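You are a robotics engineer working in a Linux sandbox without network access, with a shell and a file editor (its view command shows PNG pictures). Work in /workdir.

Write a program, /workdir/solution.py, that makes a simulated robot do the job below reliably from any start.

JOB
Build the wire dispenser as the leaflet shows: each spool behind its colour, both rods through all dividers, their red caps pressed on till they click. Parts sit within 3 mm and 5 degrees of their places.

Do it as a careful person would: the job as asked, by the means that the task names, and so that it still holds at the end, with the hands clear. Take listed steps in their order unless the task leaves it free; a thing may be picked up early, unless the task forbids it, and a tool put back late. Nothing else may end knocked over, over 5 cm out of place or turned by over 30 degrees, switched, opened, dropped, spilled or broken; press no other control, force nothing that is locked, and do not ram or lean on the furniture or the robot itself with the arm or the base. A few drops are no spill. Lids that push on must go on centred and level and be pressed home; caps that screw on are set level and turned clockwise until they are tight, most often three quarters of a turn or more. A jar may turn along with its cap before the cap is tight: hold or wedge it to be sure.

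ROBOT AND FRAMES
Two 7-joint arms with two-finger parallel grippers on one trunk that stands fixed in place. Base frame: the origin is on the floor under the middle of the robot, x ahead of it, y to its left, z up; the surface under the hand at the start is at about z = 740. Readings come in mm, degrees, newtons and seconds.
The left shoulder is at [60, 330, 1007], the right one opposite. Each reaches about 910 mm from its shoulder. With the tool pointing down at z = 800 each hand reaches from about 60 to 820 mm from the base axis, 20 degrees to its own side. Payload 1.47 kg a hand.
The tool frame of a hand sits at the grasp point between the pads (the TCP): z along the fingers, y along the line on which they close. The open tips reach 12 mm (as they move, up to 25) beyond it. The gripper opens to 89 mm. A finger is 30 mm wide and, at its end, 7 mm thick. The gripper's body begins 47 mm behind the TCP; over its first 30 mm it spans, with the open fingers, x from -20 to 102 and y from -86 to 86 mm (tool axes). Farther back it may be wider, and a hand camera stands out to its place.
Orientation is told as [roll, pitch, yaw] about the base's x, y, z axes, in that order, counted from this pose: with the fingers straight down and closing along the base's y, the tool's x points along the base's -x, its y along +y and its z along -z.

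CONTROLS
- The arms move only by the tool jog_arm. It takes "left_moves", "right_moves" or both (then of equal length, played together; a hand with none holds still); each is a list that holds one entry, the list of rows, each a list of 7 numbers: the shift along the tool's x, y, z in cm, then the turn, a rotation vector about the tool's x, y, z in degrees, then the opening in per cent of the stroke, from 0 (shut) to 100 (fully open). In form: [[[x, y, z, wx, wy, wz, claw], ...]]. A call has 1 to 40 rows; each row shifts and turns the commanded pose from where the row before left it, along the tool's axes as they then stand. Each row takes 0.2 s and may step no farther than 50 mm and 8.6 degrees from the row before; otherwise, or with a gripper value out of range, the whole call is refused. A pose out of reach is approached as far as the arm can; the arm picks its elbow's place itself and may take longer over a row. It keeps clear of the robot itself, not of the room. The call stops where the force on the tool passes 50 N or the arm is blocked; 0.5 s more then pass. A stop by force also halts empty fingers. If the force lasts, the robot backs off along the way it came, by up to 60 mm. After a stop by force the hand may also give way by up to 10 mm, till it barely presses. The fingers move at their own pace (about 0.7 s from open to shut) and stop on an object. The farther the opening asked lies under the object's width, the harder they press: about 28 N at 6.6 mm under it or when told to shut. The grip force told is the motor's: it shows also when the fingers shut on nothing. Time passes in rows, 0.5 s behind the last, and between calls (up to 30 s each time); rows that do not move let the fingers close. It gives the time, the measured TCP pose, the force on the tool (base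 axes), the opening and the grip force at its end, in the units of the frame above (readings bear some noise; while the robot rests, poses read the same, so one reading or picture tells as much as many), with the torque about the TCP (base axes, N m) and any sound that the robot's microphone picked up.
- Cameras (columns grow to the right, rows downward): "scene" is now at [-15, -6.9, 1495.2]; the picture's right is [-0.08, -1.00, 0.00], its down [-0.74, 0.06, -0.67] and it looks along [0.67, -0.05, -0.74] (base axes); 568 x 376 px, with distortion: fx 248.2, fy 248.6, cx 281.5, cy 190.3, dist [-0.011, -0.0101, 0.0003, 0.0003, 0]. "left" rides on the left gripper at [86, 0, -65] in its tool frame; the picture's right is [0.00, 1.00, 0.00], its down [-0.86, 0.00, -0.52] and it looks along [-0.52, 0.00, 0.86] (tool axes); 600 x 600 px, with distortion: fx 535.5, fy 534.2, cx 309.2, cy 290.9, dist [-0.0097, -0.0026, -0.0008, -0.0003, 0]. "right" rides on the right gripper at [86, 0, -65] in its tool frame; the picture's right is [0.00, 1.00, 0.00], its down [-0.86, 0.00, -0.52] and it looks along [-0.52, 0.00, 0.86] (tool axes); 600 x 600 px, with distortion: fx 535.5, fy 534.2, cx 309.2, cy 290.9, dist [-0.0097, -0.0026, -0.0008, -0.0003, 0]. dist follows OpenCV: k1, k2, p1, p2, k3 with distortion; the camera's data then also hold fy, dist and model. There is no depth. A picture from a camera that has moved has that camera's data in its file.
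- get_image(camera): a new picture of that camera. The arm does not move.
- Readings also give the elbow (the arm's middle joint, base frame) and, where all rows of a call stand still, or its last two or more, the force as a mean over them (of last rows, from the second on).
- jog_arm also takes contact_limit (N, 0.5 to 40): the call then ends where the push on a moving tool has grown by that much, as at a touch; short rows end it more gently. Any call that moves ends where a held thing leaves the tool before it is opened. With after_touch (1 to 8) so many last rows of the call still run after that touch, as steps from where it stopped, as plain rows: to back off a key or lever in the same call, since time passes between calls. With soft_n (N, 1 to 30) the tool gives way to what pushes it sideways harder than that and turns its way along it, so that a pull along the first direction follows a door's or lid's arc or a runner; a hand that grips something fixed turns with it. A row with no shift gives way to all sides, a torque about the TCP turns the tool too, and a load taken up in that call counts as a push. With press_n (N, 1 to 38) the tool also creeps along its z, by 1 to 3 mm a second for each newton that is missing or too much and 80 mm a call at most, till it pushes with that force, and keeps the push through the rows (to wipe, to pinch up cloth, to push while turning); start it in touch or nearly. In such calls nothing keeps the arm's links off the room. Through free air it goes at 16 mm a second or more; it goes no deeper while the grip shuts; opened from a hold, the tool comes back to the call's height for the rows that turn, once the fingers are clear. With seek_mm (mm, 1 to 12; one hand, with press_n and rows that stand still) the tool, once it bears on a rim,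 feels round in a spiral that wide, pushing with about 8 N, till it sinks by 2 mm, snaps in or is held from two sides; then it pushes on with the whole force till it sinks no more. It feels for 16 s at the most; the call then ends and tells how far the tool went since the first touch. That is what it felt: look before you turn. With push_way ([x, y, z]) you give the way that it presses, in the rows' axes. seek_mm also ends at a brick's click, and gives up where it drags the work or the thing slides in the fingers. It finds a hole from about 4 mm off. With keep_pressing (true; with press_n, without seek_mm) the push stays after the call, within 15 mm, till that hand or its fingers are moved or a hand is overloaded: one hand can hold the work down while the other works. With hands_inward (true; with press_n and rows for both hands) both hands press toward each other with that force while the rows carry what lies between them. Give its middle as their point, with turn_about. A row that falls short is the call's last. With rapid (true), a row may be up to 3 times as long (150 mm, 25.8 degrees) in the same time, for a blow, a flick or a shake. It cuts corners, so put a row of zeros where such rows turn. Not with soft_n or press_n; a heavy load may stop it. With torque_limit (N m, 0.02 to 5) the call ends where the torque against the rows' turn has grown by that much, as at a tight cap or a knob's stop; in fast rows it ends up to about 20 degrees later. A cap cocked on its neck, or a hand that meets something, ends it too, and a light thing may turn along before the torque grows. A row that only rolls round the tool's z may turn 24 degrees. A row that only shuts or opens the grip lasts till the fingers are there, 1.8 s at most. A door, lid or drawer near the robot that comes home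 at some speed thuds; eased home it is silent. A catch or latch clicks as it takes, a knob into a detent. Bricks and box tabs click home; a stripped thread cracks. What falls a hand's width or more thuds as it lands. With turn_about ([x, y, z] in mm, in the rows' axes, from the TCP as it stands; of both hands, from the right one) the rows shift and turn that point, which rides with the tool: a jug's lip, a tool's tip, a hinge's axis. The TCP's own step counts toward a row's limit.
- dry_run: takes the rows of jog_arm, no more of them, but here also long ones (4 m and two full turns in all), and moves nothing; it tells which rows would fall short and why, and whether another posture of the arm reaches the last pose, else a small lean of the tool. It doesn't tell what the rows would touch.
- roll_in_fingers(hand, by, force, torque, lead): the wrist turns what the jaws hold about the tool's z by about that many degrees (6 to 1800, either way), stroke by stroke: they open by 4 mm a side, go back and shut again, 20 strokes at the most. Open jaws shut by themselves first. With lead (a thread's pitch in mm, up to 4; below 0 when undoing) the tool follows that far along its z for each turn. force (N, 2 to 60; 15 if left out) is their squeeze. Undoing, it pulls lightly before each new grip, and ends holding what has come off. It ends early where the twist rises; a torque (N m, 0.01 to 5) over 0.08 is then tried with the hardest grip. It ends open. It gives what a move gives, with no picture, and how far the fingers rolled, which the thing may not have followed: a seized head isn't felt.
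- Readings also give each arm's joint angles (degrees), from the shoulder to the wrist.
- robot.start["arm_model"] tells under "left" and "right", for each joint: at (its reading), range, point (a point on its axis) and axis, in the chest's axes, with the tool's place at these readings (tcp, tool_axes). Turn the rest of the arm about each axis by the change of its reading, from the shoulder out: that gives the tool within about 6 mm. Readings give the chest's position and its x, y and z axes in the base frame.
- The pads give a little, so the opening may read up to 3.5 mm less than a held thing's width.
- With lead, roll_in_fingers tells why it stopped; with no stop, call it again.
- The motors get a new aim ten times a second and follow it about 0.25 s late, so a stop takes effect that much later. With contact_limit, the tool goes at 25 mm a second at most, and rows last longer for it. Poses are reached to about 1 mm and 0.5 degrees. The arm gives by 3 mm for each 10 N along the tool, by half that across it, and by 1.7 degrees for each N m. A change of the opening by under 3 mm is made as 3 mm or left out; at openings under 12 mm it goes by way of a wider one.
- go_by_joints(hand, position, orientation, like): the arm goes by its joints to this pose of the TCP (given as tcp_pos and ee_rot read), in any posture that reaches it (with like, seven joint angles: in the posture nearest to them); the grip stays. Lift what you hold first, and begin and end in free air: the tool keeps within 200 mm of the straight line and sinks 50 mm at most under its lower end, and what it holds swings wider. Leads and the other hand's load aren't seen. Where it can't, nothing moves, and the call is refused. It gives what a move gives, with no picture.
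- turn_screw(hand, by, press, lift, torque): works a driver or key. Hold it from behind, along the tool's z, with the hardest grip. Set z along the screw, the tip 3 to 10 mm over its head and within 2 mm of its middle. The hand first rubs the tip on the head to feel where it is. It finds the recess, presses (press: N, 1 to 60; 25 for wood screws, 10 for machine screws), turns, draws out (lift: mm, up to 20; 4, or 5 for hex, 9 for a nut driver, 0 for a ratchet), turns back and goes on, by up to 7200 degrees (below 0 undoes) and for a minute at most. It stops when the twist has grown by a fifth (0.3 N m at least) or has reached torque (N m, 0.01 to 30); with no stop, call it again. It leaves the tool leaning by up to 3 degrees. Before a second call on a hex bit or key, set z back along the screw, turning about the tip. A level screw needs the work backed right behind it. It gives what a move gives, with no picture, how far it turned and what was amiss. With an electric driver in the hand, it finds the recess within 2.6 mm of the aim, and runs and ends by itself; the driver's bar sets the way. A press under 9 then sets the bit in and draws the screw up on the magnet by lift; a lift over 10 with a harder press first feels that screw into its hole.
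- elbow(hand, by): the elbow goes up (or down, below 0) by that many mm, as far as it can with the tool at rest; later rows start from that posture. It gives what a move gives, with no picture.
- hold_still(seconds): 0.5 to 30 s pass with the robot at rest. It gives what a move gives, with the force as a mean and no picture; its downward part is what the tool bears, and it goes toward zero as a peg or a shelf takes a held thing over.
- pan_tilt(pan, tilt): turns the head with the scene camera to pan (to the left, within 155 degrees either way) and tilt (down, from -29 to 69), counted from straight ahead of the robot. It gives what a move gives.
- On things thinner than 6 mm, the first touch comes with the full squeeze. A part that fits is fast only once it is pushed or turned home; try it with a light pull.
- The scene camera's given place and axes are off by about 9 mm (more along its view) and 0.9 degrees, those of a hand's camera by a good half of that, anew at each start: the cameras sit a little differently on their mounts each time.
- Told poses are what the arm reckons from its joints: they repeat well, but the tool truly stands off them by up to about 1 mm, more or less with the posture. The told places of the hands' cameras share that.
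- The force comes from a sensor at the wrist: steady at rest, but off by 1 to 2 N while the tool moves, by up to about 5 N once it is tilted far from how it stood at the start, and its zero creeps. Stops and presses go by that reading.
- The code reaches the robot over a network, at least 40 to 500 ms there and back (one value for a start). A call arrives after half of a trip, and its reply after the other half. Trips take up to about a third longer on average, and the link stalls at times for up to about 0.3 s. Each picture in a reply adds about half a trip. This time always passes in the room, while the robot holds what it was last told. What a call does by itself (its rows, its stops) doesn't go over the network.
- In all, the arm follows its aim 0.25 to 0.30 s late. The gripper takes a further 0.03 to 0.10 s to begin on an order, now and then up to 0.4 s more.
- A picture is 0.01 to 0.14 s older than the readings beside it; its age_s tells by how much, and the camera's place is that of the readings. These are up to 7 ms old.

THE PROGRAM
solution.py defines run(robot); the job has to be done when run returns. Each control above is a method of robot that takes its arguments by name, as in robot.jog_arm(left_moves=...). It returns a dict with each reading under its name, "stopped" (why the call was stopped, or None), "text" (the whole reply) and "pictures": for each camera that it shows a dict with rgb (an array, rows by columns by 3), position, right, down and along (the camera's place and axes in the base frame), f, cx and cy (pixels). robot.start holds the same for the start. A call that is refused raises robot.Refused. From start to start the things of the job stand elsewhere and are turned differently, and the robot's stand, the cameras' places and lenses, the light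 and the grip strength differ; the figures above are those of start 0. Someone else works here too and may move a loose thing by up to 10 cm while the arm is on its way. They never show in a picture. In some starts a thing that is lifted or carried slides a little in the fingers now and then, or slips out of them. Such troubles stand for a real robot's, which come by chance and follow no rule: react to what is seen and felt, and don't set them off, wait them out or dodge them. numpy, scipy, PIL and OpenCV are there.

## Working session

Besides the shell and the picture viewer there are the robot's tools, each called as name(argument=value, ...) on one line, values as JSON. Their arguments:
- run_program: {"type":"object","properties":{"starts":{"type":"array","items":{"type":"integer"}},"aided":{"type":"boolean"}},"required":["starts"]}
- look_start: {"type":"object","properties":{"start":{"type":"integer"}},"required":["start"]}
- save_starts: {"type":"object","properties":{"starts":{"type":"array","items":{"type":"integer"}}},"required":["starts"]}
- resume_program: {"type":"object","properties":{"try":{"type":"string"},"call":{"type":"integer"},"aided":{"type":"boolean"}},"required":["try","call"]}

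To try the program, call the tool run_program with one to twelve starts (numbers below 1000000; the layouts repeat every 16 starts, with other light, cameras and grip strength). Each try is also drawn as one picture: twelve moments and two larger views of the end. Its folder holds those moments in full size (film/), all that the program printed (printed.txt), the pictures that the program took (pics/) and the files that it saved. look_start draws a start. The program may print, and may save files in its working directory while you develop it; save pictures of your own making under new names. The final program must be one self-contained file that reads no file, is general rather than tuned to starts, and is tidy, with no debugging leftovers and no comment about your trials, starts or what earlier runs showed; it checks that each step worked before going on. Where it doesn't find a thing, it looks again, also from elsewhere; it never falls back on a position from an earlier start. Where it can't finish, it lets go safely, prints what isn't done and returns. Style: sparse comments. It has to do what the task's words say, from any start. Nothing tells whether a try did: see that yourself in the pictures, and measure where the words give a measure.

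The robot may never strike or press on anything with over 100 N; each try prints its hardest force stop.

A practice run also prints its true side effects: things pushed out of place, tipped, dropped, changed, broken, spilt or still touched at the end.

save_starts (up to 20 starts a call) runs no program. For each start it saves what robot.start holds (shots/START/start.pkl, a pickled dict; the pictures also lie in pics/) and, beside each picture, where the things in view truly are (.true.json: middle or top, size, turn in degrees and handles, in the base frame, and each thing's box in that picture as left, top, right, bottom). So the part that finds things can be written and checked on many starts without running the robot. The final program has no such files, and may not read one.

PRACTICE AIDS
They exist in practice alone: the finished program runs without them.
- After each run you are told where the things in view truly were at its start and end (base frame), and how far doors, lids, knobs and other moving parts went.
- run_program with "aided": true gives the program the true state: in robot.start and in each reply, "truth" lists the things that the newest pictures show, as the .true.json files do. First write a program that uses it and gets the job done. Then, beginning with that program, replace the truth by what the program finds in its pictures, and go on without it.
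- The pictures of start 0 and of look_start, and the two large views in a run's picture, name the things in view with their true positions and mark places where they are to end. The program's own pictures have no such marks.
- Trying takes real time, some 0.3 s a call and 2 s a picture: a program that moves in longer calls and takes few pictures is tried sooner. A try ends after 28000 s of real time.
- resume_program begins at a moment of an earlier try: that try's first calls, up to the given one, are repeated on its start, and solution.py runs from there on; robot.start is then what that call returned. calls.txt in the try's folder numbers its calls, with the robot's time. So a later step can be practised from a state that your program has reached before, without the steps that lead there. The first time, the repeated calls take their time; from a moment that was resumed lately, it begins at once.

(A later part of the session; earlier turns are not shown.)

```bash
cd /workdir && cat src/60_bench.py src/65_rescue.py
```

```text
# ---------------------------------------------------------------- the bench: looking, picking, aligning

class Bench:
    def __init__(self, robot):
        self.rig = Rig(robot)
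        self.left, self.right = self.rig.arms
        self.base = shift(600, 0, TABLE_Z + BASE_H)
        self.colours = None
        self.placed = {}
        self.sighted = {}
        self.dropped_at = None

    @property
    def table_z(self):
        return self.base[2, 3] - BASE_H

    @property
    def parts(self):
        return [(BASE, np.eye(4)), *self.placed.values()]

    def other(self, arm):
        return self.right if arm is self.left else self.left

    def clear_z(self, arm):
        """The height at which the hand and its load pass over everything."""
        hang = arm.pose[2, 3] - arm.shape.lowest(arm.load) if arm.shape else 0
        return self.base[2, 3] + TOP + 25 + max(hang, 25)

    def park(self, arm):
        spot = shift(460, arm.side * np.clip(arm.side * self.base[1, 3] + 320, 260, 440), self.table_z + 280)
        if apart(arm.aim, spot) > 30:
            arm.travel(spot @ tool(180, 15), self.clear_z(arm))

    def send(self, arm, goal, opening=None):
        """Travels there, with the other hand parked if it is in the way."""
        way = np.linspace(arm.aim[:2, 3], goal[:2, 3], 12)
        if np.linalg.norm(way - self.other(arm).aim[:2, 3], axis=1).min() < 290:
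            self.park(self.other(arm))
        arm.travel(goal, self.clear_z(arm), opening)

    def look_at(self, arm, target, distance, yaw=180.0, slant=0.0, roll=0.0):
        self.send(arm, arm.viewpoint(target, distance, yaw, slant, roll), None if arm.shape else STROKE)
        return arm.look()

    def wake(self):
        for arm in self.rig.arms:
            arm.travel(frame((460, 260 * arm.side, TABLE_Z + 280), arm.aim[:3, :3]), self.clear_z(arm))
        for arm in self.rig.arms:
            arm.travel(shift(*arm.aim[:3, 3]) @ tool(180, 15), opening=STROKE)

    def free_hand(self, y):
        arm = self.left if y > -30 else self.right
        return self.other(arm) if arm.shape else arm

    def spots(self, first):
        """Places from which the whole table shows, beginning with first."""
        grid = [(x, y) for x in (660, 430) for y in self.base[1, 3] + np.arange(-390, 391, 195)]
        return [(x, y, self.table_z + 20) for x, y in [first[:2], *sorted(grid, key=lambda s: np.hypot(*(s - first[:2])))]]

    def sweep(self, first):
        for spot in self.spots(first):
            with contextlib.suppress(OutOfReach):
                yield self.look_at(self.free_hand(spot[1]), spot, 400)

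    def find_base(self):
        for view in self.sweep(self.base[:3, 3]):
            pose = base_in(view, self.base[2, 3], self.parts[1:])
            if pose is not None:
                self.base = level(shift(z=self.base[2, 3] - pose[2, 3]) @ pose)
                log('base found', offset(self.base)) #dbg
                return
        raise Trouble('the base was not found')

    def calibrate(self, arm):
        """Finds how the camera really sits on the hand, from several views of the empty base."""
        views, poses = [], []
        for y, yaw, slant, roll, distance in ((0, 180, 0, 0, 270), (0, 180, 30, 0, 240), (25, 115, 12, 0, 270),
                                              (0, 180, 10, -22, 260), (-25, 245, 12, 0, 270), (0, 180, -18, 0, 260)):
            view = self.look_at(arm, apply(self.base, (0, y * arm.side, 0)), distance, yaw * arm.side, slant,
                                roll * arm.side)
            pose = base_in(view, self.base[2, 3])
            if pose is not None:
                views.append(view)
                poses.append(pose)
        result = calibrate(views, poses) if len(views) >= 4 else None
        if result is None:
            raise BaseLost(f'the {arm.name} camera could not be checked against the base')
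        arm.mount, self.base = result
        arm.gains = arm.gains * white_gains(views[0], self.base)
        log('mount', arm.name, len(views), offset(arm.mount), 'base', offset(self.base), arm.gains) #dbg

    def register(self, view, solids=()):
        """Moves the view into the base's frame, by the assembly as it shows there."""
        pose, share = search(Group(self.parts, (BASE, DIVIDER)), [view], self.base,
                             [(4, 1.3), (4, 1.3), (0, 1), (0, 1), (0, 1), (1, 1)], (3, 3, 0.7, 0.15, 0.15, 1), solids, 1)
        log('   register', offset(inv(self.base) @ pose), round(share, 2)) #dbg
        if share < 0.5:
            raise BaseLost('the base is not where it was')
        self.base = level(shift(z=self.base[2, 3] - pose[2, 3]) @ pose)
        view.move_by(inv(pose))
        return view

    def station(self, arm, target, yaw, slant, distance=290.0):
        """A viewpoint given in the base's frame."""
        return arm.viewpoint(apply(self.base, target), distance, heading(self.base) + yaw, slant)

    def in_assembly(self, point):
        x, y, _ = apply(inv(self.base), point)
        return abs(x) < 66 and abs(y) < 116

    def prepare(self):
        self.wake()
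        for arm in (self.right, self.left):
            for _ in range(4):
                try:
                    if arm is self.right or _:
                        self.find_base()
                    self.calibrate(arm)
                    break
                except BaseLost:
                    continue
            else:
                raise Trouble('the cameras could not be checked against the base')
        self.colours = tag_colours(self.view_of(self.left, (0, 0, 0), 260, 180, 15), np.eye(4))
        log('colours', self.colours) #dbg

    def view_of(self, arm, target, distance, yaw, slant, roll=0.0, solids=()):
        """A view of the assembly, in the base's frame."""
        view = self.look_at(arm, apply(self.base, target), distance, heading(self.base) + yaw, slant, roll)
        return self.register(view, [(self.base @ pose, lo, hi) for pose, lo, hi in solids])

    def watch(self, watcher, station):
        goal = self.station(watcher, *station)
        if apart(watcher.aim, goal) > 12:
            watcher.travel(goal, self.clear_z(watcher), STROKE)
        return watcher.look()

    def hold(self, arm, shape, pose, grasp, width):
        """Feels its way to the grasp, shuts, and checks the width of what the fingers met."""
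        start, goal, opening = arm.aim, pose @ grasp, arm.claw
        if not arm.move(goal, step=2.5, touch=4):
            if apart(arm.pose, goal) > 3.5:
                arm.go(start, step=10)
                raise Trouble('the fingers met something on the way down')
            arm.go(arm.aim @ shift(z=-1.2))
        arm.grip(0.0)
        if not width - 4 < arm.opening < width + 2:
            arm.grip(opening)
            arm.go(start, step=10)
            raise Trouble('the fingers did not close on the part')
        arm.shape, arm.held, arm.width = shape, inv(arm.pose) @ pose, arm.opening

    def let_go(self, arm, back=45.0):
        self.dropped_at = apply(arm.load, arm.shape.middle)
        arm.shape = arm.held = None
        arm.grip(min(arm.width + 11, STROKE))
        arm.go(arm.aim @ shift(z=-back), step=12)

    def measure(self, arm, stations, spans, prior, own):
        """Finds how the part sits in the hand, relative to the base."""
        views = [self.watch(self.other(arm), station) for station in stations] + [arm.look() for _ in range(own)]
        views = [self.register(view, arm.shape.solid(arm.load, 4)) for view in views]
        guess, solids = inv(self.base) @ arm.load, solids_of(self.parts)
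        pose, share = search(arm.shape, views, guess, spans, prior, solids, 2)
        log('   held', offset(inv(guess) @ pose), 'at', offset(pose), [round(support(arm.shape, [v], pose, solids), 2) for v in views]) #dbg
        keep('measure', views, arm.shape, pose, self.parts) #dbg
        if share < 0.5:
            raise Trouble('the held part is not where it should be')
        arm.held = inv(arm.pose) @ self.base @ pose


# ---------------------------------------------------------------- parts that have fallen

# A way to take a fallen part: the grasp in the part's frame, and how the part is then set on the table.
Hold = collections.namedtuple('Hold', 'grasp width rest cost')


def divider_holds():
    upright, flat = np.eye(4), shift(z=4) @ turn(x=90) @ shift(z=-DIVIDER_H / 2)
    for yaw, lean, ahead in itertools.product((0, 90, 180, 270), (-20, -10, 0, 15, 30, 42), (-12, 0, 14)):
        width, stands = 84 if yaw % 180 else DIVIDER_H, yaw == 90 and lean < 0
        tips = apply(turn(z=yaw), (-ahead, 0, 0.8 + 15 * abs(np.sin(np.radians(lean)))))
        yield Hold(inv(flat) @ pinch(tips, yaw, lean, width - 2), width, upright if stands else flat,
                   abs(lean) / 8 + (0 if stands else 12) + (ahead != 14 * stands))
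    for lean in range(-15, 80, 15):
        yield Hold(pinch(DIVIDER.middle, 180, lean, 8) @ shift(z=-24), 8, upright, abs(lean) / 30)


def spool_holds():
    for lean, y in ((72, -3), (72, 2), (60, -2), (45, -2), (25, -2), (0, 0)):
        yield Hold(pinch((0, y, 0 if lean > 30 else -6), 90, lean, 50), 50, shift(z=25), 2 + (y > 0))
    for z in (11, 16):
        yield Hold(pinch((0, 0, z), 180, 0, 25), 25, shift(z=25), z / 10)


def rod_holds():
    for y, z, lean in itertools.product((85, 50, 25, 125), (-6, -3), (0, 15)):
        yield Hold(pinch((0, y, z), 270, lean, 6), 6, shift(z=8), abs(y - 85) / 30 + z / 3 + 2)


def cap_holds():
    for lean, point in ((65, (0, -1, 7)), (45, (0, -1, 3.5)), (25, (0, 0, -0.5)), (0, (0, 0, -4))):
        yield Hold(pinch(point, 90, lean, 16), 16, shift(z=8), 0)


class Rescue:
    """Looks for a step's part however it lies, and sets it up on a free place if it cannot be taken there."""

    def __init__(self, step):
        self.step, self.bench, self.shape = step, step.bench, step.shape
        self.views, self.parts, self.failed = [], [], []

    def middle(self, pose):
        return apply(pose, self.shape.middle)

    def finds(self, spots):
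        for spot in spots:
            self.views, self.parts = [], []
            with contextlib.suppress(OutOfReach):
                for pose in sorted(self.survey(spot, 380), key=self.handy):
                    pose = pose if self.handy(pose) else self.set_right(pose)
                    if pose is not None:
                        yield pose

    def remember(self, view):
        view.solids += BASE.solid(self.bench.base, 3)
        classes = masks(view)
        del view.solids[-1]
        self.views.append((view, np.float32(classes['table']), np.float32(classes['leaflet'])))

    def survey(self, spot, distance):
        """The loose parts of this kind around the spot, the nearest first."""
        bench, step, arm = self.bench, self.step, self.bench.free_hand(spot[1])
        views = [bench.look_at(arm, spot, distance, 180, slant, roll) for slant, roll in ((0, 0), (-12, 26), (-12, -26))]
        for view in views:
            self.remember(view)
            view.solids += solids_of(bench.parts[1:], bench.base)
        guesses = [found[0] for found in step.detect(views[0], bench.table_z)]
        guesses += tumbled(self.shape, views[0], step.colour_class, step.attitudes, bench.table_z)
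        poses = [pose for pose in confirmed(self.shape, views, guesses, bench.table_z) if not step.is_placed(pose)]
        self.parts = poses + [old for old in self.parts if np.linalg.norm(self.middle(old) - spot) > 70
                              and all(np.linalg.norm(self.middle(old) - self.middle(new)) > 15 for new in poses)]
        log('  survey', [(self.middle(p).round(1).tolist(), round(off_vertical(p[:3, 1])), self.handy(p)) for p in poses]) #dbg
        for p in poses[:3]: keep('survey', views, self.shape, p, []) #dbg
        return sorted(poses, key=lambda pose: np.linalg.norm(self.middle(pose) - spot))

    def crowding(self, P, part):
        """A cost for putting something at the points P; endless where that is sure to hit a thing."""
        bench, height = self.bench, P[:, 2] - self.bench.table_z
        solids = solids_of(bench.parts, bench.base) + solids_of([(self.shape, p) for p in self.parts if p is not part])
        if height.min() < -1 or within(P, solids, -2).any():
            return np.inf
        # The leaflet leans back from where its foot shows on the table.
        foot, low = P - height[:, None] * (0.3, 0, 1), P[height < 16.5]
        cost, bare = min(6, within(P, solids, 7).sum() / 10), np.zeros(len(low), bool)
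        for view, table, leaflet in self.views:
            bare |= view.inside(view.project(low)) & (sample(table, view.project(low)) > 0.9)
        on_leaflet = [sum(view.inside(view.project(Q)) * (2 * sample(leaflet, view.project(Q)) - 1) for view, _, leaflet in self.views) > 0
                      for Q in (foot, foot + (12, 0, 0))]
        return np.inf if on_leaflet[0].any() else cost + 3 * on_leaflet[1].any() + min(20, 2 * np.sum(~bare))

    def handy(self, pose):
        """Whether the step can take the part as it lies."""
        step = self.step
        if not step.lies_well(pose) or self.bench.in_assembly(self.middle(pose)):
            return False
        try:
            goal = step.upright(pose) @ step.grasp_for(step.upright(pose))
        except OutOfReach:
            return False
        return self.crowding(apply(shift(z=4) @ goal, hand_points(step.width + 11)), pose) < np.inf

    def set_right(self, pose):
        """Takes the part and sets it down until it is handy. Returns its pose then, or None."""
        for _ in range(8):
            spot = self.middle(pose)
            pose = next(iter(self.survey(spot, 280)), None)
            if pose is None or np.linalg.norm(self.middle(pose) - spot) > 110:
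                return None
            if self.handy(pose):
                return pose
            cost, arm, pose, hold = min(self.options(pose), key=lambda o: o[0], default=(np.inf, None, None, None))
            if cost == np.inf:
                log('  no hold') #dbg
                return None
            log('  hold', round(cost, 1), arm.name, hold.width, hold.cost, offset(pose @ hold.grasp @ DOWN)) #dbg
            self.look_for_room(arm)
            if self.take(arm, pose, hold):
                pose = self.set_down(arm, hold.rest)
        return None

    def options(self, part):
        for pose, hold in itertools.product(self.step.twins(part), self.step.holds):
            goal = pose @ hold.grasp
            tilt = off_vertical(-goal[:3, 2])
            if tilt > 50 or any(np.linalg.norm(offset(inv(goal) @ other)) < 16 for other in self.failed):
                continue
            hand = hand_points(min(hold.width + 9, STROKE))
            cost = hold.cost + tilt / 12 + self.crowding(apply(goal, np.vstack([hand, hand[::7] - (0, 0, 45)])), part)
            for arm in self.bench.rig.arms:
                if arm.reaches(goal, 4) and arm.reaches(shift(z=120) @ goal, 4):
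                    twist = abs(wrap(heading(goal @ DOWN) - arm.easy_yaw(goal)))
                    across = max(0, -arm.side * goal[1, 3])
                    yield cost + twist / 90 + max(0, twist - 150) / 4 + across / 40, arm, pose, hold

    def take(self, arm, pose, hold):
        bench, goal = self.bench, pose @ hold.grasp
        try:
            bench.send(arm, shift(z=50) @ goal @ shift(z=-45), min(hold.width + 9, STROKE))
            if not arm.move(goal @ shift(z=-45), step=4, touch=4):
                raise Trouble('the hand met something on the way down')
            seen, share = fit(self.shape, [arm.look()], pose, (1.5, 1.5, 1.5, 0.5, 0.5, 0.5), (), (10, 6, 3, 2))
            log('  close', offset(inv(pose) @ seen), round(share, 2)) #dbg
            if share > 0.55:
                pose = seen
                arm.go(pose @ hold.grasp @ shift(z=-40), step=4)
            bench.hold(arm, self.shape, pose, hold.grasp, hold.width)
            if not arm.move(shift(*self.step.way_out(pose)) @ arm.aim, step=4, touch=7):
                bench.let_go(arm)
                raise Trouble('the part is caught')
            return True
        except Slipped:
            raise
        except Trouble as trouble: #dbg
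            log('  !', trouble) #dbg
            self.failed.append(goal); arm.go(shift(z=50) @ arm.aim); return False #dbg
        except Trouble:
            self.failed.append(goal)
            arm.go(shift(z=50) @ arm.aim)
            return False

    def look_for_room(self, arm):
        self.remember(self.bench.look_at(arm, (self.bench.base[0, 3] - 170, self.bench.base[1, 3], self.bench.table_z), 420))

    def set_down(self, arm, rest):
        """Sets the held part on a bare place before the base, with the fingers pointing inward."""
        bench, grasp = self.bench, inv(arm.held)
        yaw = 180 - 90 * arm.side
        rest = turn(z=yaw - heading(rest @ grasp @ DOWN)) @ rest
        rest[:2, 3] -= self.middle(rest)[:2]
        outline = apply(rest, self.shape.rows[::5, 0])
        room = np.vstack([(outline + (x, y, 0)) * (1, 1, 0) + (0, 0, 2) for x in (-25, 25) for y in (-45, 0, 45)])
        P = np.vstack([room, apply(rest @ grasp, hand_points(arm.width)) + (0, 0, 3)])
        places = [shift(bench.base[0, 3] - x, bench.base[1, 3] + arm.side * y, bench.table_z)
                  for y in (30, -30, 90, -90, 150) for x in (155, 190, 225)]
        pose = min(places, key=lambda place: self.crowding(apply(place, P), None)) @ rest
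        goal = pose @ grasp
        log('  set down', offset(pose), self.crowding(apply(pose @ inv(rest), P), None)) #dbg
        above = shift(*goal[:2, 3], bench.table_z + 210) @ tool(yaw)
        bench.send(arm, above)
        arm.travel(shift(z=50) @ goal, above[2, 3])
        if arm.move(shift(z=8) @ goal, step=5, touch=3, rest=0):
            arm.move(shift(z=-12) @ goal, step=1.2, touch=2.5)
        log('  landed', offset(inv(pose) @ arm.load)) #dbg
        arm.go(shift(z=0.5) @ arm.aim)
        bench.let_go(arm, 55)
        arm.travel(above @ shift(x=-60), above[2, 3])
        return pose
```

```bash
cd /workdir && cat src/70_job.py
```

```text
# ---------------------------------------------------------------- the steps of the leaflet

JIGGLE = np.array([(0, 0), (0, 0), (1, 0), (-1, 0), (0, 1), (0, -1), (1, 1), (-1, -1), (1, -1), (-1, 1)])


def pusher(end, side):
    """Shut fingers whose edge touches this point of a rod's axis, from the left (1) or the right (-1)."""
    return pinch(np.add(end, (0, 15 * side, -8)), 180 + 90 * side, 0, 0)


def along_axis(pose):
    """The same round part, spun about its axis till its x lies level."""
    return pose @ turn(y=np.degrees(np.arctan2(pose[2, 0], pose[2, 2])))


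class Step:
    """One part on its way to its seat, which is given in the base's frame."""
    least_lean, roll, own_views = 0, 0, 1

    def __init__(self, bench, name, seat, hand):
        self.bench, self.name, self.seat = bench, name, seat
        self.arm = getattr(bench, hand)
        self.watcher = bench.other(self.arm)
        self.inspections = None

    # ---- how a part may lie

    def upright(self, pose):
        pose = level(along_axis(pose))
        return pose @ turn(z=180) if abs(wrap(heading(pose) - heading(self.bench.base))) > 90 else pose

    def lies_well(self, pose):
        return abs(off_vertical(pose[:3, 1]) - 90) < 5 and self.shape.lowest(pose) < self.bench.table_z + 16

    def twins(self, pose):
        """Poses in which the part looks the same."""
        return [along_axis(pose) @ turn(y=spin) @ turn(z=flip) for spin in range(0, 360, 15) for flip in (0, 180)]

    def way_out(self, pose):
        return 0, 0, 40

    def is_placed(self, pose):
        middle = apply(inv(self.bench.base) @ pose, self.shape.middle)
        return any(shape is self.shape and np.linalg.norm(apply(seat, shape.middle) - middle) < 12
                   for shape, seat in self.bench.placed.values())

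    # ---- fetching

    def wanted(self, found):
        return True

    def in_stock(self):
        """Parts of this kind: those sighted before, then whatever a sweep of the table shows."""
        bench = self.bench
        known = bench.sighted.setdefault(self.shape, [])
        views = bench.sweep(apply(bench.base, (*self.stock, 0)))
        while True:
            for found in sorted(known, key=lambda f: apart(f[0], bench.base)):
                if self.wanted(found):
                    known[:] = [other for other in known if other is not found]
                    yield found[0]
            view = next(views, None)
            if view is None:
                return
            known[:] = [f for f in self.detect(view, bench.table_z) if not bench.in_assembly(apply(f[0], self.shape.middle))]
            log('sighted', [(offset(f[0])[[0, 1, 2, 5]].round(1).tolist(), round(f[1], 2), *f[2:]) for f in known]) #dbg

    def candidates(self):
        bench = self.bench
        if bench.dropped_at is not None:
            bench.sighted.clear()
            yield from Rescue(self).finds([(*bench.dropped_at[:2], bench.table_z + 20)])
        yield from self.in_stock()
        yield from Rescue(self).finds(bench.spots(apply(bench.base, (*self.stock, 0))))

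    def grasp_for(self, pose):
        for lean in range(self.least_lean, 33, 2):
            grasp = pinch(self.point, self.yaw, lean, self.width)
            places = pose, self.bench.base @ self.seat
            if all(self.arm.reaches(shift(z=rise) @ at @ grasp, 4) for at in places for rise in (0, 100)):
                return grasp
        raise OutOfReach('the part is out of reach')

    def approach(self, pose):
        """Checks the part from above and again from the hover; returns its pose and those two views."""
        bench, arm = self.bench, self.arm
        at = pose @ self.grasp_for(pose)
        views = [bench.look_at(arm, apply(at, (0, 0, 25)), 230, heading(at @ DOWN), 8, self.roll)]
        pose, share = self.refit(views, pose, 8)
        log('  near', offset(pose), round(share, 2)) #dbg
        if share < 0.55 or not self.recognises(views[0], pose):
            raise Trouble('the part is not where it was seen')
        arm.travel(shift(z=45) @ pose @ self.grasp_for(pose), opening=self.width + 11)
        views.append(arm.look())
        pose, _ = self.refit(views, pose, 3)
        shares = [support(self.shape, [view], pose, lower_part(pose) if self.shape is DIVIDER else []) for view in views]
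        log('  hover', offset(pose), np.round(shares, 2)) #dbg
        keep('approach', views, self.shape, pose, []) #dbg
        if min(shares) < 0.4:
            raise Trouble('the part is not where it was seen')
        return level(pose), views

    def recognises(self, view, pose):
        return True

    def fetch(self):
        for pose in self.candidates():
            try:
                pose, _ = self.approach(self.upright(pose))
                grasp = self.grasp_for(pose)
                self.arm.go(shift(z=38) @ pose @ grasp, step=6, rest=0)
                self.bench.hold(self.arm, self.shape, pose, grasp, self.width)
            except Trouble as trouble: #dbg
                log('  !', trouble); continue #dbg
            except Trouble:
                continue
            self.arm.go(shift(z=18) @ self.arm.aim, step=6, rest=0)
            return
        raise Trouble('the part was not found')

    # ---- putting in

    def at(self, x=0.0, y=0.0, z=0.0):
        """The tool pose that holds the part so far off its seat."""
        return self.bench.base @ self.seat @ shift(x, y, z) @ inv(self.arm.held)

    def off_seat(self):
        return (inv(self.bench.base @ self.seat) @ self.arm.load)[:3, 3]

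    def arrive(self):
        """Brings the part to its standoff, once the other hand has seen where the base is now."""
        bench, arm, above = self.bench, self.arm, self.at(*self.standoff)
        above[2, 3] = max(above[2, 3], bench.clear_z(arm))
        bench.send(arm, above)
        bench.register(bench.watch(self.watcher, self.stations[0]), self.shape.solid(arm.load, 4))
        arm.travel(self.at(*self.standoff))

    def withdraw(self):
        way = unit(np.array(self.standoff))
        if np.linalg.norm(np.cross(self.off_seat(), way)) < 10:
            self.arm.move(self.at(*self.standoff), step=3, touch=12)

    def measure(self):
        self.bench.measure(self.arm, self.stations, self.spans, self.prior, self.own_views)

    def seen_near_seat(self, target, angles, middle, spans, prior, shape=None):
        """The part's offset from its seat as seen from these (slant, roll), or None if it is not there."""
        bench, shape, swing = self.bench, shape or self.shape, 20 * (self.inspections % 3 - 1) * self.arm.side
        views = [bench.view_of(self.arm, apply(self.seat, target), 220, 180 + swing, slant, roll, self.shape.solid(self.seat, 3))
                 for slant, roll in angles]
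        pose, share = search(shape, views, self.seat @ shift(*middle), spans, prior, solids_of(bench.parts), 3)
        log('   seated', offset(inv(self.seat) @ pose), round(share, 2)) #dbg
        keep('seated', views, shape, pose, bench.parts) #dbg
        return offset(inv(self.seat) @ pose) if share > 0.55 else None

    def advance(self):
        """Does what is due next. Returns whether the part has been seen in its seat."""
        if not self.arm.shape:
            if self.inspections is not None:
                self.inspections += 1
                off = self.inspect()
                if off is not None:
                    return self.seated(off) or self.mend(off)
            self.fetch()
        self.inspections = 0
        self.arrive()
        self.insert()
        return False

    def mend(self, off):
        """Looks once more; if the part still sits badly, takes it out again."""
        if self.inspections > 1:
            self.bench.sighted.clear()
            if next(Rescue(self).finds([apply(self.bench.base @ self.seat, self.shape.middle)]), None) is None:
                raise Trouble('the part is stuck short of its seat')
        return False


class DividerStep(Step):
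    shape, width, point, yaw, least_lean = DIVIDER, 8, (0, 0, DIVIDER_H - 17), 180, 10
    stock, standoff = (60, 290), (0, 0, SLOT_DEPTH + 24)
    detect, refit = staticmethod(upright_dividers), staticmethod(upright_divider)
    spans, prior = [(4, 2), (0, 1), (10, 2), (0, 1), (6, 2), (0, 1)], (4, 1.5, 4, 0.5, 4, 0.7)
    colour_class, attitudes, holds = 'plywood', attitudes(range(0, 90, 17), 17, np.arange(0, 360, 7.5)), list(divider_holds())

    def __init__(self, bench, slot):
        super().__init__(bench, f'divider {slot + 1}', shift(0, SLOTS[slot], -SLOT_DEPTH), 'left')
        self.stations = [((0, SLOTS[slot], 35), 90, 54, 300)]

    def lies_well(self, pose):
        return off_vertical(pose[:3, 2]) < 6 and super().lies_well(pose)

    def twins(self, pose):
        return [pose, pose @ turn(z=180)]

    def insert(self):
        arm = self.arm
        self.measure()
        for dx, dy in 0.7 * JIGGLE:
            arm.go(self.at(z=SLOT_DEPTH + 6), step=8)
            self.measure()
            arm.go(self.at(dx, dy, SLOT_DEPTH + 2.5), step=1.5)
            log('   entry', self.off_seat()) #dbg
            if arm.move(self.at(dx, dy, SLOT_DEPTH - 5), step=1.2, touch=9, rest=1):
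                arm.move(self.at(z=-2), step=1.5, touch=6, rest=1)
            log('   ended', self.off_seat()) #dbg
            if self.off_seat()[2] < 3:
                return self.bench.let_go(arm)
        raise Trouble('the divider does not go into its slot')

    def inspect(self):
        return self.seen_near_seat((0, 0, 60), ((25, -5), (0, 28)), (0, 0, 6),
                                   [(0, 1), (1, 1), (8, 2), (2, 2), (0, 1), (0, 1)], (1, 1, 5, 2, 2, 0.5))

    def seated(self, off):
        return np.linalg.norm(off[:3]) < 2.8 and np.linalg.norm(off[3:]) < 4.5


class SpoolStep(Step):
    shape, width, point, yaw, least_lean = SPOOL, 25, (0, 0, 16), 180, 6
    stock, standoff = (60, -290), (0, 0, TOP + 42 - AXLE_Z)
    detect, refit = staticmethod(rolling_spools), staticmethod(rolling_spool)
    spans, prior = [(6, 2), (0, 1), (8, 2), (0, 1), (0, 1), (0, 1)], (4, 1.5, 4, 0.5, 0.01, 0.7)
    colour_class, attitudes, holds = 'thing', attitudes(range(0, 91, 15), 15), list(spool_holds())

    def __init__(self, bench, bay):
        self.colour = bench.colours[bay]
        super().__init__(bench, f'the {self.colour} spool', shift(0, BAYS[bay], AXLE_Z), 'right')
        self.stations = [((0, BAYS[bay], 70), 270, 54, 300)]

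    def wanted(self, found):
        return found[2] == self.colour

    def recognises(self, view, pose):
        return wire_colour(view, pose) == self.colour

    def insert(self):
        arm, bench, rim = self.arm, self.bench, TOP + 25 - AXLE_Z
        self.measure()
        for dx, dy in 0.7 * JIGGLE:
            arm.go(self.at(z=rim + 4), step=8)
            self.measure()
            start = self.at(0, dx or dy, rim)
            arm.go(start, step=1.5)
            log('   entry', self.off_seat()) #dbg
            # The fingers are wider than the bay: they stop just over the dividers, and the notches do the rest.
            tips = apply(start, [(x, 0, tip_reach(25)) for x in (-15, 15)])[:, 2].min()
            end = shift(z=bench.base[2, 3] + TOP + 1.0 - tips) @ start
            if arm.move(shift(z=-14) @ start, step=1.2, touch=3, rest=1):
                arm.move(end, step=2.5, touch=3)
            log('   ended', self.off_seat()) #dbg
            if arm.pose[2, 3] - end[2, 3] < 4:
                return bench.let_go(arm)
        raise Trouble('the spool does not go into its notches')

    def inspect(self):
        return self.seen_near_seat((0, 0, 10), ((28, 0), (-20, 0)), (0, 0, 14),
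                                   [(0, 1), (1, 1), (16, 2), (0, 1), (0, 1), (0, 1)], (0.5, 1, 8, 1.5, 0.01, 1))

    def seated(self, off):
        return off[2] < 2.8


class RodStep(Step):
    shape, width, point, yaw, roll, own_views = ROD, 6, (0, 70, -7), 90, -25, 0
    stock, standoff = (-70, -290), (0, -30 - SHAFT, 0)
    detect, refit = staticmethod(lying_rods), staticmethod(lying_rod)
    spans, prior = [(1, 1), (6, 2), (7, 1), (3, 0.75), (0, 1), (0, 1)], (2, 4, 4, 3, 0.01, 0.7)
    colour_class, attitudes, holds = 'black', [], list(rod_holds())

    def __init__(self, bench, x):
        super().__init__(bench, f"the {'rear' if x > 0 else 'front'} rod", shift(x, -OUTER - END_PLAY, HOLE_Z - 0.4), 'right')
        self.stations = [((x, -OUTER - 35, HOLE_Z), yaw, 45, 280) for yaw in (240, 305)]
        self.bias, self.left_out = 0.0, None

    def upright(self, pose):
        return level(along_axis(pose))

    def lies_well(self, pose):
        return abs(off_vertical(pose[:3, 1]) - 90) < 2.5 and not self.bench.in_assembly(apply(pose, (0, SHAFT, 0)))

    def twins(self, pose):
        return [along_axis(pose) @ turn(y=spin) for spin in (-30, -15, 0, 15, 30)]

    def way_out(self, pose):
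        _, y, z = tip = apply(inv(self.bench.base) @ pose, (0, SHAFT, 0))
        threaded = abs(z - HOLE_Z) < 12 and y > -OUTER and abs(tip[0] - self.seat[0, 3]) < 8
        return -(y + OUTER + 15) * pose[:3, 1] if threaded else super().way_out(pose)

    def insert(self):
        arm, bench = self.arm, self.bench
        for dx, dz in 1.5 * JIGGLE:
            arm.go(self.at(y=-16 - SHAFT), step=8)
            self.measure()
            self.stations.reverse()
            self.watcher.travel(bench.station(self.watcher, (0, 20, HOLE_Z), 270, 45))
            arm.go(self.at(y=-10 - SHAFT), self.at(dx, -3 - SHAFT, dz), step=1.5)
            log('   entry', self.off_seat()) #dbg
            if arm.move(self.at(dx, 12 - SHAFT, dz), step=1.5, touch=3, rest=1):
                arm.move(self.at(y=94 - SHAFT), step=2.5, touch=3)
            log('   ended', self.off_seat()) #dbg
            out = -self.off_seat()[1]
            if out < SHAFT - 84:
                bench.let_go(arm, 30)
                return self.push_home(out)
        raise Trouble('the rod does not go into its holes')

    def behind_head(self, out):
        return self.bench.base @ pusher(apply(self.seat, (0, -HEAD - self.bias - out, 0)), -1)

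    def push_home(self, out):
        arm, start, along = self.arm, self.behind_head(out + 9), self.bench.base[:3, 1]
        arm.travel(shift(z=22) @ start, start[2, 3] + 35, 0.0)
        arm.go(start, step=4, touch=4)
        if arm.move(self.behind_head(5), step=3, touch=5):
            arm.move(self.behind_head(0.5), step=1.5, touch=4)
        self.left_out = (self.behind_head(0) - arm.pose)[:3, 3] @ along
        back = shift(*(-7 * along)) @ arm.aim
        arm.go(back, shift(z=45) @ back, step=10)

    def inspect(self):
        for out in (0, 50, 100):
            off = self.seen_near_seat((0, -10 - out, 0), ((10, 0),), (0, -20 - out, 0),
                                      [(1, 1), (26, 1), (0, 1), (0, 1), (0, 1), (0, 1)], (0.7, 5, 0.7, 0.2, 0.01, 0.2), ROD_HEAD)
            if off is not None:
                return off
        return None

    def seated(self, off):
        if self.left_out is not None and abs(off[1] + self.left_out) < 3:
            self.bias += off[1] + self.left_out
        log('   bias', self.bias) #dbg
        self.left_out = None
        return abs(off[1]) < 2.8

    def mend(self, off):
        if off[1] < 0:
            self.push_home(-off[1])
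            return False
        return True


class CapStep(Step):
    shape, width, point, yaw = CAP, 16, (0, 9, -3.5), 270
    stock, standoff = (-60, 270), (0, BORE + 14, 0)
    detect, refit = staticmethod(lying_caps), staticmethod(lying_cap)
    spans, prior = [(1, 1), (5, 1), (6, 1), (6, 3), (0, 1), (0, 1)], (1.5, 3, 3, 2, 0.01, 0.7)
    colour_class, attitudes, holds = 'red', attitudes(range(0, 91, 30), 25), list(cap_holds())

    def __init__(self, bench, rod):
        super().__init__(bench, f'the cap of {rod.name}', rod.seat @ shift(y=SHAFT - BORE + CAP_L / 2), 'left')
        self.rod, self.clicked = rod, False
        self.stations = [(apply(self.seat, (0, -8, 0)), 90, 45, 300)]

    def lies_well(self, pose):
        return abs(off_vertical(pose[:3, 1]) - 90) < 12

    def approach(self, pose):
        view = self.bench.look_at(self.arm, pose[:3, 3], 190, 180, 5)
        near = [found[0] for found in lying_caps(view, self.bench.table_z) if apart(found[0], pose) < 20]
        if not near:
            raise Trouble('the cap is not where it was seen')
        pose, views = super().approach(self.upright(near[0]))
        if bore_shows(views[-1], pose):
            return super().approach(pose @ turn(z=180))
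        return pose, views

    def insert(self):
        arm = self.arm
        self.measure()
        for dx, dz in 1.2 * JIGGLE:
            arm.go(self.at(y=BORE + 6), step=4)
            self.measure()
            self.back_rod()
            arm.go(self.at(dx, BORE + 3, dz), step=1.5)
            log('   entry', self.off_seat()) #dbg
            if arm.move(self.at(dx, BORE - 5, dz), step=1.0, touch=3):
                arm.move(self.at(y=0), step=1.0, touch=3)
            out = self.off_seat()[1]
            log('   ended', self.off_seat(), arm.force, self.watcher.force) #dbg
            if out < 4.5:
                self.bench.let_go(arm, 30)
                return self.press(out)
        raise Trouble('the cap does not go onto its rod')

    def back_rod(self):
        start = self.rod.behind_head(12)
        self.watcher.travel(shift(z=22) @ start, start[2, 3] + 35, 0.0)
        self.watcher.go(start, step=4, touch=4)
        self.watcher.move(self.rod.behind_head(0), step=1.5, touch=3)

    def press(self, out):
        """One hand pushes the cap and the other the rod's head, so that the loose base bears nothing."""
        bench, rig, along = self.bench, self.bench.rig, self.bench.base[:3, 1]
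        ends = [bench.base @ pusher(apply(self.seat, (0, CAP_L / 2 + out, 0)), 1), self.rod.behind_head(0)]
        start = shift(*(8 * along)) @ ends[0]
        self.arm.travel(shift(z=22) @ start, start[2, 3] + 30, 0.0)
        self.arm.go(start, step=4, touch=4)
        self.arm.move(ends[0], step=1.5, touch=3)
        clicks = rig.clicks
        for _ in range(30):
            force = max(abs(arm.force @ along) for arm in rig.arms)
            if rig.clicks > clicks or force > 45:
                break
            drift = (self.watcher.pose[:3, 3] - ends[1][:3, 3]) @ along
            goals = []
            for arm, end in zip(rig.arms, ends):
                error = offset(inv(end) @ arm.pose) * (0, 1, 1, 1, 1, 1)
                inward = arm.side * (2.5 if force < 38 else 1.2) + 0.6 * drift
                goals.append(shift(*(-inward * along)) @ arm.aim @ nudge(-0.7 * error))
            moved = rig.together(goals, 1.5)
            log('   press', [a.force for a in rig.arms], [offset(inv(e) @ a.pose) for a, e in zip(rig.arms, ends)], rig.clicks - clicks) #dbg
            if not moved:
                break
        self.clicked |= rig.clicks > clicks
        clear = [shift(*(5 * arm.side * along)) @ end for arm, end in zip(rig.arms, ends)]
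        rig.together(clear, 4)
        rig.together([shift(z=50) @ pose for pose in clear], 12)

    def inspect(self):
        return self.seen_near_seat((0, 0, 0), ((10, 0),), (0, 4, 0),
                                   [(1, 1), (9, 1), (0, 1), (0, 1), (0, 1), (0, 1)], (1, 5, 0.7, 1, 0.01, 1))

    def seated(self, off):
        return self.clicked and abs(off[1]) < 1.8

    def mend(self, off):
        self.back_rod()
        self.press(max(off[1], 0))
        return False


def steps_for(bench):
    rods = [RodStep(bench, x) for x in (HOLE_X, -HOLE_X)]
    return [*(DividerStep(bench, slot) for slot in range(len(SLOTS))), *(SpoolStep(bench, bay) for bay in range(len(BAYS))),
            *rods, *(CapStep(bench, rod) for rod in rods)]


def put_away(step):
    """Sets down whatever a hand holds."""
    for arm in step.bench.rig.arms:
        if arm.shape:
            step.withdraw()
            rescue = Rescue(step)
            rescue.look_for_room(step.bench.other(arm))
            rescue.set_down(arm, shift(z=-step.shape.lowest(np.eye(4))))


def recover(step, trouble, times):
    bench = step.bench
    if isinstance(trouble, Slipped):
        bench.let_go(trouble.arm)
    elif isinstance(trouble, BaseLost):
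        bench.find_base()
    elif times > 1 or step.watcher.shape:
        put_away(step)
    elif step.arm.shape:
        step.withdraw()


def carry_out(step):
    counts, trouble = collections.Counter(), None
    for _ in range(16):
        try:
            if trouble:
                recover(step, trouble, counts[str(trouble)])
            trouble = None
            if step.advance():
                return
        except Trouble as latest:
            log('  !!', repr(latest)) #dbg
            print('TROUBLE', step.name, latest) #dbg
            trouble = latest
            counts[str(trouble)] += 1
            if counts[str(trouble)] > (5 if isinstance(trouble, Slipped) else 2):
                break
    raise trouble or Trouble('it does not come to sit right')


def run(robot):
    bench, step = Bench(robot), None
    if restore(bench): bench.prepare = lambda: None #dbg
    try:
        bench.prepare()
        for step in steps_for(bench):
            if step.name in bench.placed: continue #dbg
            snapshot(bench, step.name) #dbg
            carry_out(step)
            bench.placed[step.name], bench.dropped_at = (step.shape, step.seat), None
    except Trouble as trouble:
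        missing = [s.name for s in steps_for(bench) if s.name not in bench.placed] if step else ['the whole dispenser']
        print(f"Not done: {', '.join(missing)} ({trouble}).")
        if step:
            with contextlib.suppress(Trouble):
                put_away(step)
    for arm in bench.rig.arms:
        with contextlib.suppress(Trouble):
            bench.park(arm)
```

```bash
cd /workdir && cat dev/lg.sh dev/km.py resume.sh build.sh; cat dev/shim.py; ls; ls tries 2>/dev/null | tail
```

```text
#!/bin/bash
# lg.sh run 'from' 'to' : compact log
sed -n "/$2/,/${3:-ZZZZ}/p" /workdir/runs/$1/log.txt | grep -v ' pic \|register\|^      k\|^sighted' | sed 's/ elb \[[^]]*\] j7 [-0-9]* t [0-9.]*//; s/the force on the tool changed by as much.*/TOUCH/; s/, / /g; s/hardest press of base trunk or arm so far/HP/' | cut -c1-${W:-200}
import sys,cv2,numpy as np,glob
# km.py run scale cols k-numbers...
run,sc,cols=sys.argv[1],float(sys.argv[2]),int(sys.argv[3]); ims=[]
for k in sys.argv[4:]:
    if k[0]=='p':
        f=glob.glob(f'/workdir/runs/{run}/pics/{int(k[1:]):03d}_*.png')[0]; im=cv2.imread(f); im=(np.clip(im/np.percentile(im,99.5),0,1)**0.75*255).astype(np.uint8); im=cv2.resize(im,(600,600))
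    else: im=cv2.imread(glob.glob(f'/workdir/runs/{run}/k{int(k):03d}_*.jpg')[0])
    for x in range(0,im.shape[1],600):
        t=im[:,x:x+600].copy(); cv2.putText(t,k,(4,20),0,0.7,(0,255,255),2); ims.append(t)
while len(ims)%cols: ims.append(ims[0]*0)
im=np.vstack([np.hstack(ims[i:i+cols]) for i in range(0,len(ims),cols)])
cv2.imwrite('/workdir/pics/m1.png',cv2.resize(im,None,fx=sc,fy=sc,interpolation=cv2.INTER_AREA))
#!/bin/bash
# resume.sh run call [extra files]: development build that starts from the last saved state before that call
cd /workdir; r=$1; n=$2; shift; shift
python3 - $r $n > /tmp/state.py <<'P'
import sys,glob,pickle
r,n=sys.argv[1],int(sys.argv[2])
k=max(m for m in (int(f.split('_')[-1][:-4]) for f in glob.glob(f'runs/{r}/state_*.pkl')) if m<=n)
print('import pickle as _p\n_STATE = _p.loads(%r); _STATE["at"] = %d' % (open(f'runs/{r}/state_{k}.pkl','rb').read(), n))
P
./build.sh "$@" /tmp/state.py
#!/bin/bash
# build.sh [extra files]: development build; build.sh final: the program alone
cd /workdir
cat src/*.py | grep -v '#dbg$' > dev/sol.py; (cat src/*.py; echo 'log=print; keep=lambda *a: 0') > dev/sold.py
if [ "$1" = final ]; then cp dev/sol.py solution.py; else cat src/*.py "$@" dev/shim.py > solution.py; fi
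python3 -m py_compile solution.py && rm -rf __pycache__

# ---- development shim
import pickle as _pk, time as _time
_LOG = open('log.txt', 'w')
np.set_printoptions(precision=2, suppress=True, linewidth=170)
def log(*a): print(' '.join(str(x) for x in a).replace('np.float64', ''), file=_LOG, flush=True)
_SH = dict(BASE=BASE, DIVIDER=DIVIDER, SPOOL=SPOOL, ROD=ROD, CAP=CAP); _NM = {v: k for k, v in _SH.items()}
_STATE = globals().get('_STATE')
def snapshot(job, *tag):
    n = job.rig.robot.n; log('==', *tag, 'call', n)
    st = dict(n=n, model=job.rig.robot.start['arm_model'], job={k: v for k, v in vars(job).items() if k not in ('rig', 'left', 'right', 'placed', 'sighted')},
              placed={k: (_NM[s], p) for k, (s, p) in job.placed.items()},
              arms=[{k: (_NM.get(v) if k == 'shape' else v) for k, v in vars(a).items() if k not in ('rig', 'chain')} for a in job.rig.arms], last={k: v for k, v in job.rig.last.items() if k != 'pictures'})
    _pk.dump(st, open(f'state_{n}.pkl', 'wb'))
def restore(job):
    if not _STATE: return False
    vars(job).update(_STATE['job']); job.placed = {k: (_SH[s], p) for k, (s, p) in _STATE['placed'].items()}
    for a, d in zip(job.rig.arms, _STATE['arms']):
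        vars(a).update(d); a.shape = _SH.get(a.shape)
        if _STATE['at'] != _STATE['n']: a.take_aim(a.pose); a.claw = 0.0 if a.read('grip_force') > 10 else min(a.opening, STROKE)
    return True
_KEPT = [0]
def keep(tag, views, shape, pose, parts):
    _KEPT[0] += 1; ims = []
    for v in views:
        im = (np.clip(v.rgb / np.percentile(v.rgb, 99.5), 0, 1) ** 0.75 * 255).astype(np.uint8)
        for sh, at, so, good in ([(Group(parts, (BASE, DIVIDER)), np.eye(4), shape.solid(pose, 3), (0, 255, 255))] if parts else []) + [(shape, pose, solids_of(parts), (0, 255, 0))]:
            P, T = visible_edges(sh, v, at, so)
            if not len(P): continue
            _, _, found, off = find_edges(sh, v, at, P, T, 3)
            for q, ok in zip(v.project(apply(at, P)), found & (abs(off) < 1.3)):
                cv2.circle(im, tuple(int(c) for c in np.round(q * 16)), 14, good if ok else (255, 0, 255), -1, cv2.LINE_AA, 4)
        ims.append(im)
    cv2.imwrite(f'k{_KEPT[0]:03d}_{tag}.jpg', np.hstack(ims)[..., ::-1], [cv2.IMWRITE_JPEG_QUALITY, 88]); log(f'      k{_KEPT[0]:03d}')
class _Rec:
    def __init__(s, robot):
        s._r = robot; s.start = robot.start; s.Refused = robot.Refused; s.n = 0; s.pics = 0
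        
        if _STATE: s.start = dict(_STATE['last'], **{k: v for k, v in robot.start.items() if k != 'pictures'}); s.start['arm_model'] = _STATE['model']; s.n = _STATE['at']
        s._f = open('replies.pkl', 'wb'); s._dump('start', {}, s.start)
    def _dump(s, name, kw, r):
        r = dict(r)
        if r.get('pictures'): r['pictures'] = {c: {k: v for k, v in p.items() if k != 'rgb'} for c, p in r['pictures'].items()}
        _pk.dump((name, kw, r), s._f); s._f.flush()
    def __getattr__(s, name):
        def f(**kw):
            r = getattr(s._r, name)(**kw); s.n += 1; s._dump(name, kw, r)
            if name == 'get_image':
                s.pics += 1; log(f'  #{s.n} pic {s.pics}', kw['camera'])
            elif 'time_s' in r:
                for h in ('left', 'right'):
                    if h + '_moves' in kw or kw.get('hand') == h:
                        ex = [l for l in r['text'].split('\n') if not l.startswith(('left_', 'right_', 'chest', 'head', 'time_s', 'stops so')) and 'joints allow' not in l]
                        log(f'  #{s.n} {h[0]}', r[h+'_tcp_pos'], r[h+'_ee_rot'], 'F', r[h+'_ft_force'], 'op', r[h+'_opening'], r[h+'_grip_force'], 'elb', [int(x) for x in r[h+'_elbow']], 'j7', int(r[h+'_joint angles'][6]), 't', r['time_s'], ' | '.join(ex)[:230])
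            return r
        return f
_run = run
def run(robot):
    try: _run(_Rec(robot))
    except Exception as e:
        import traceback; log(traceback.format_exc()); print('FAILED', repr(e))
        if not isinstance(e, Trouble): raise
build.sh
dev
pics
resume.sh
runs
shots
solution.py
src
src_bak_012
start0
```

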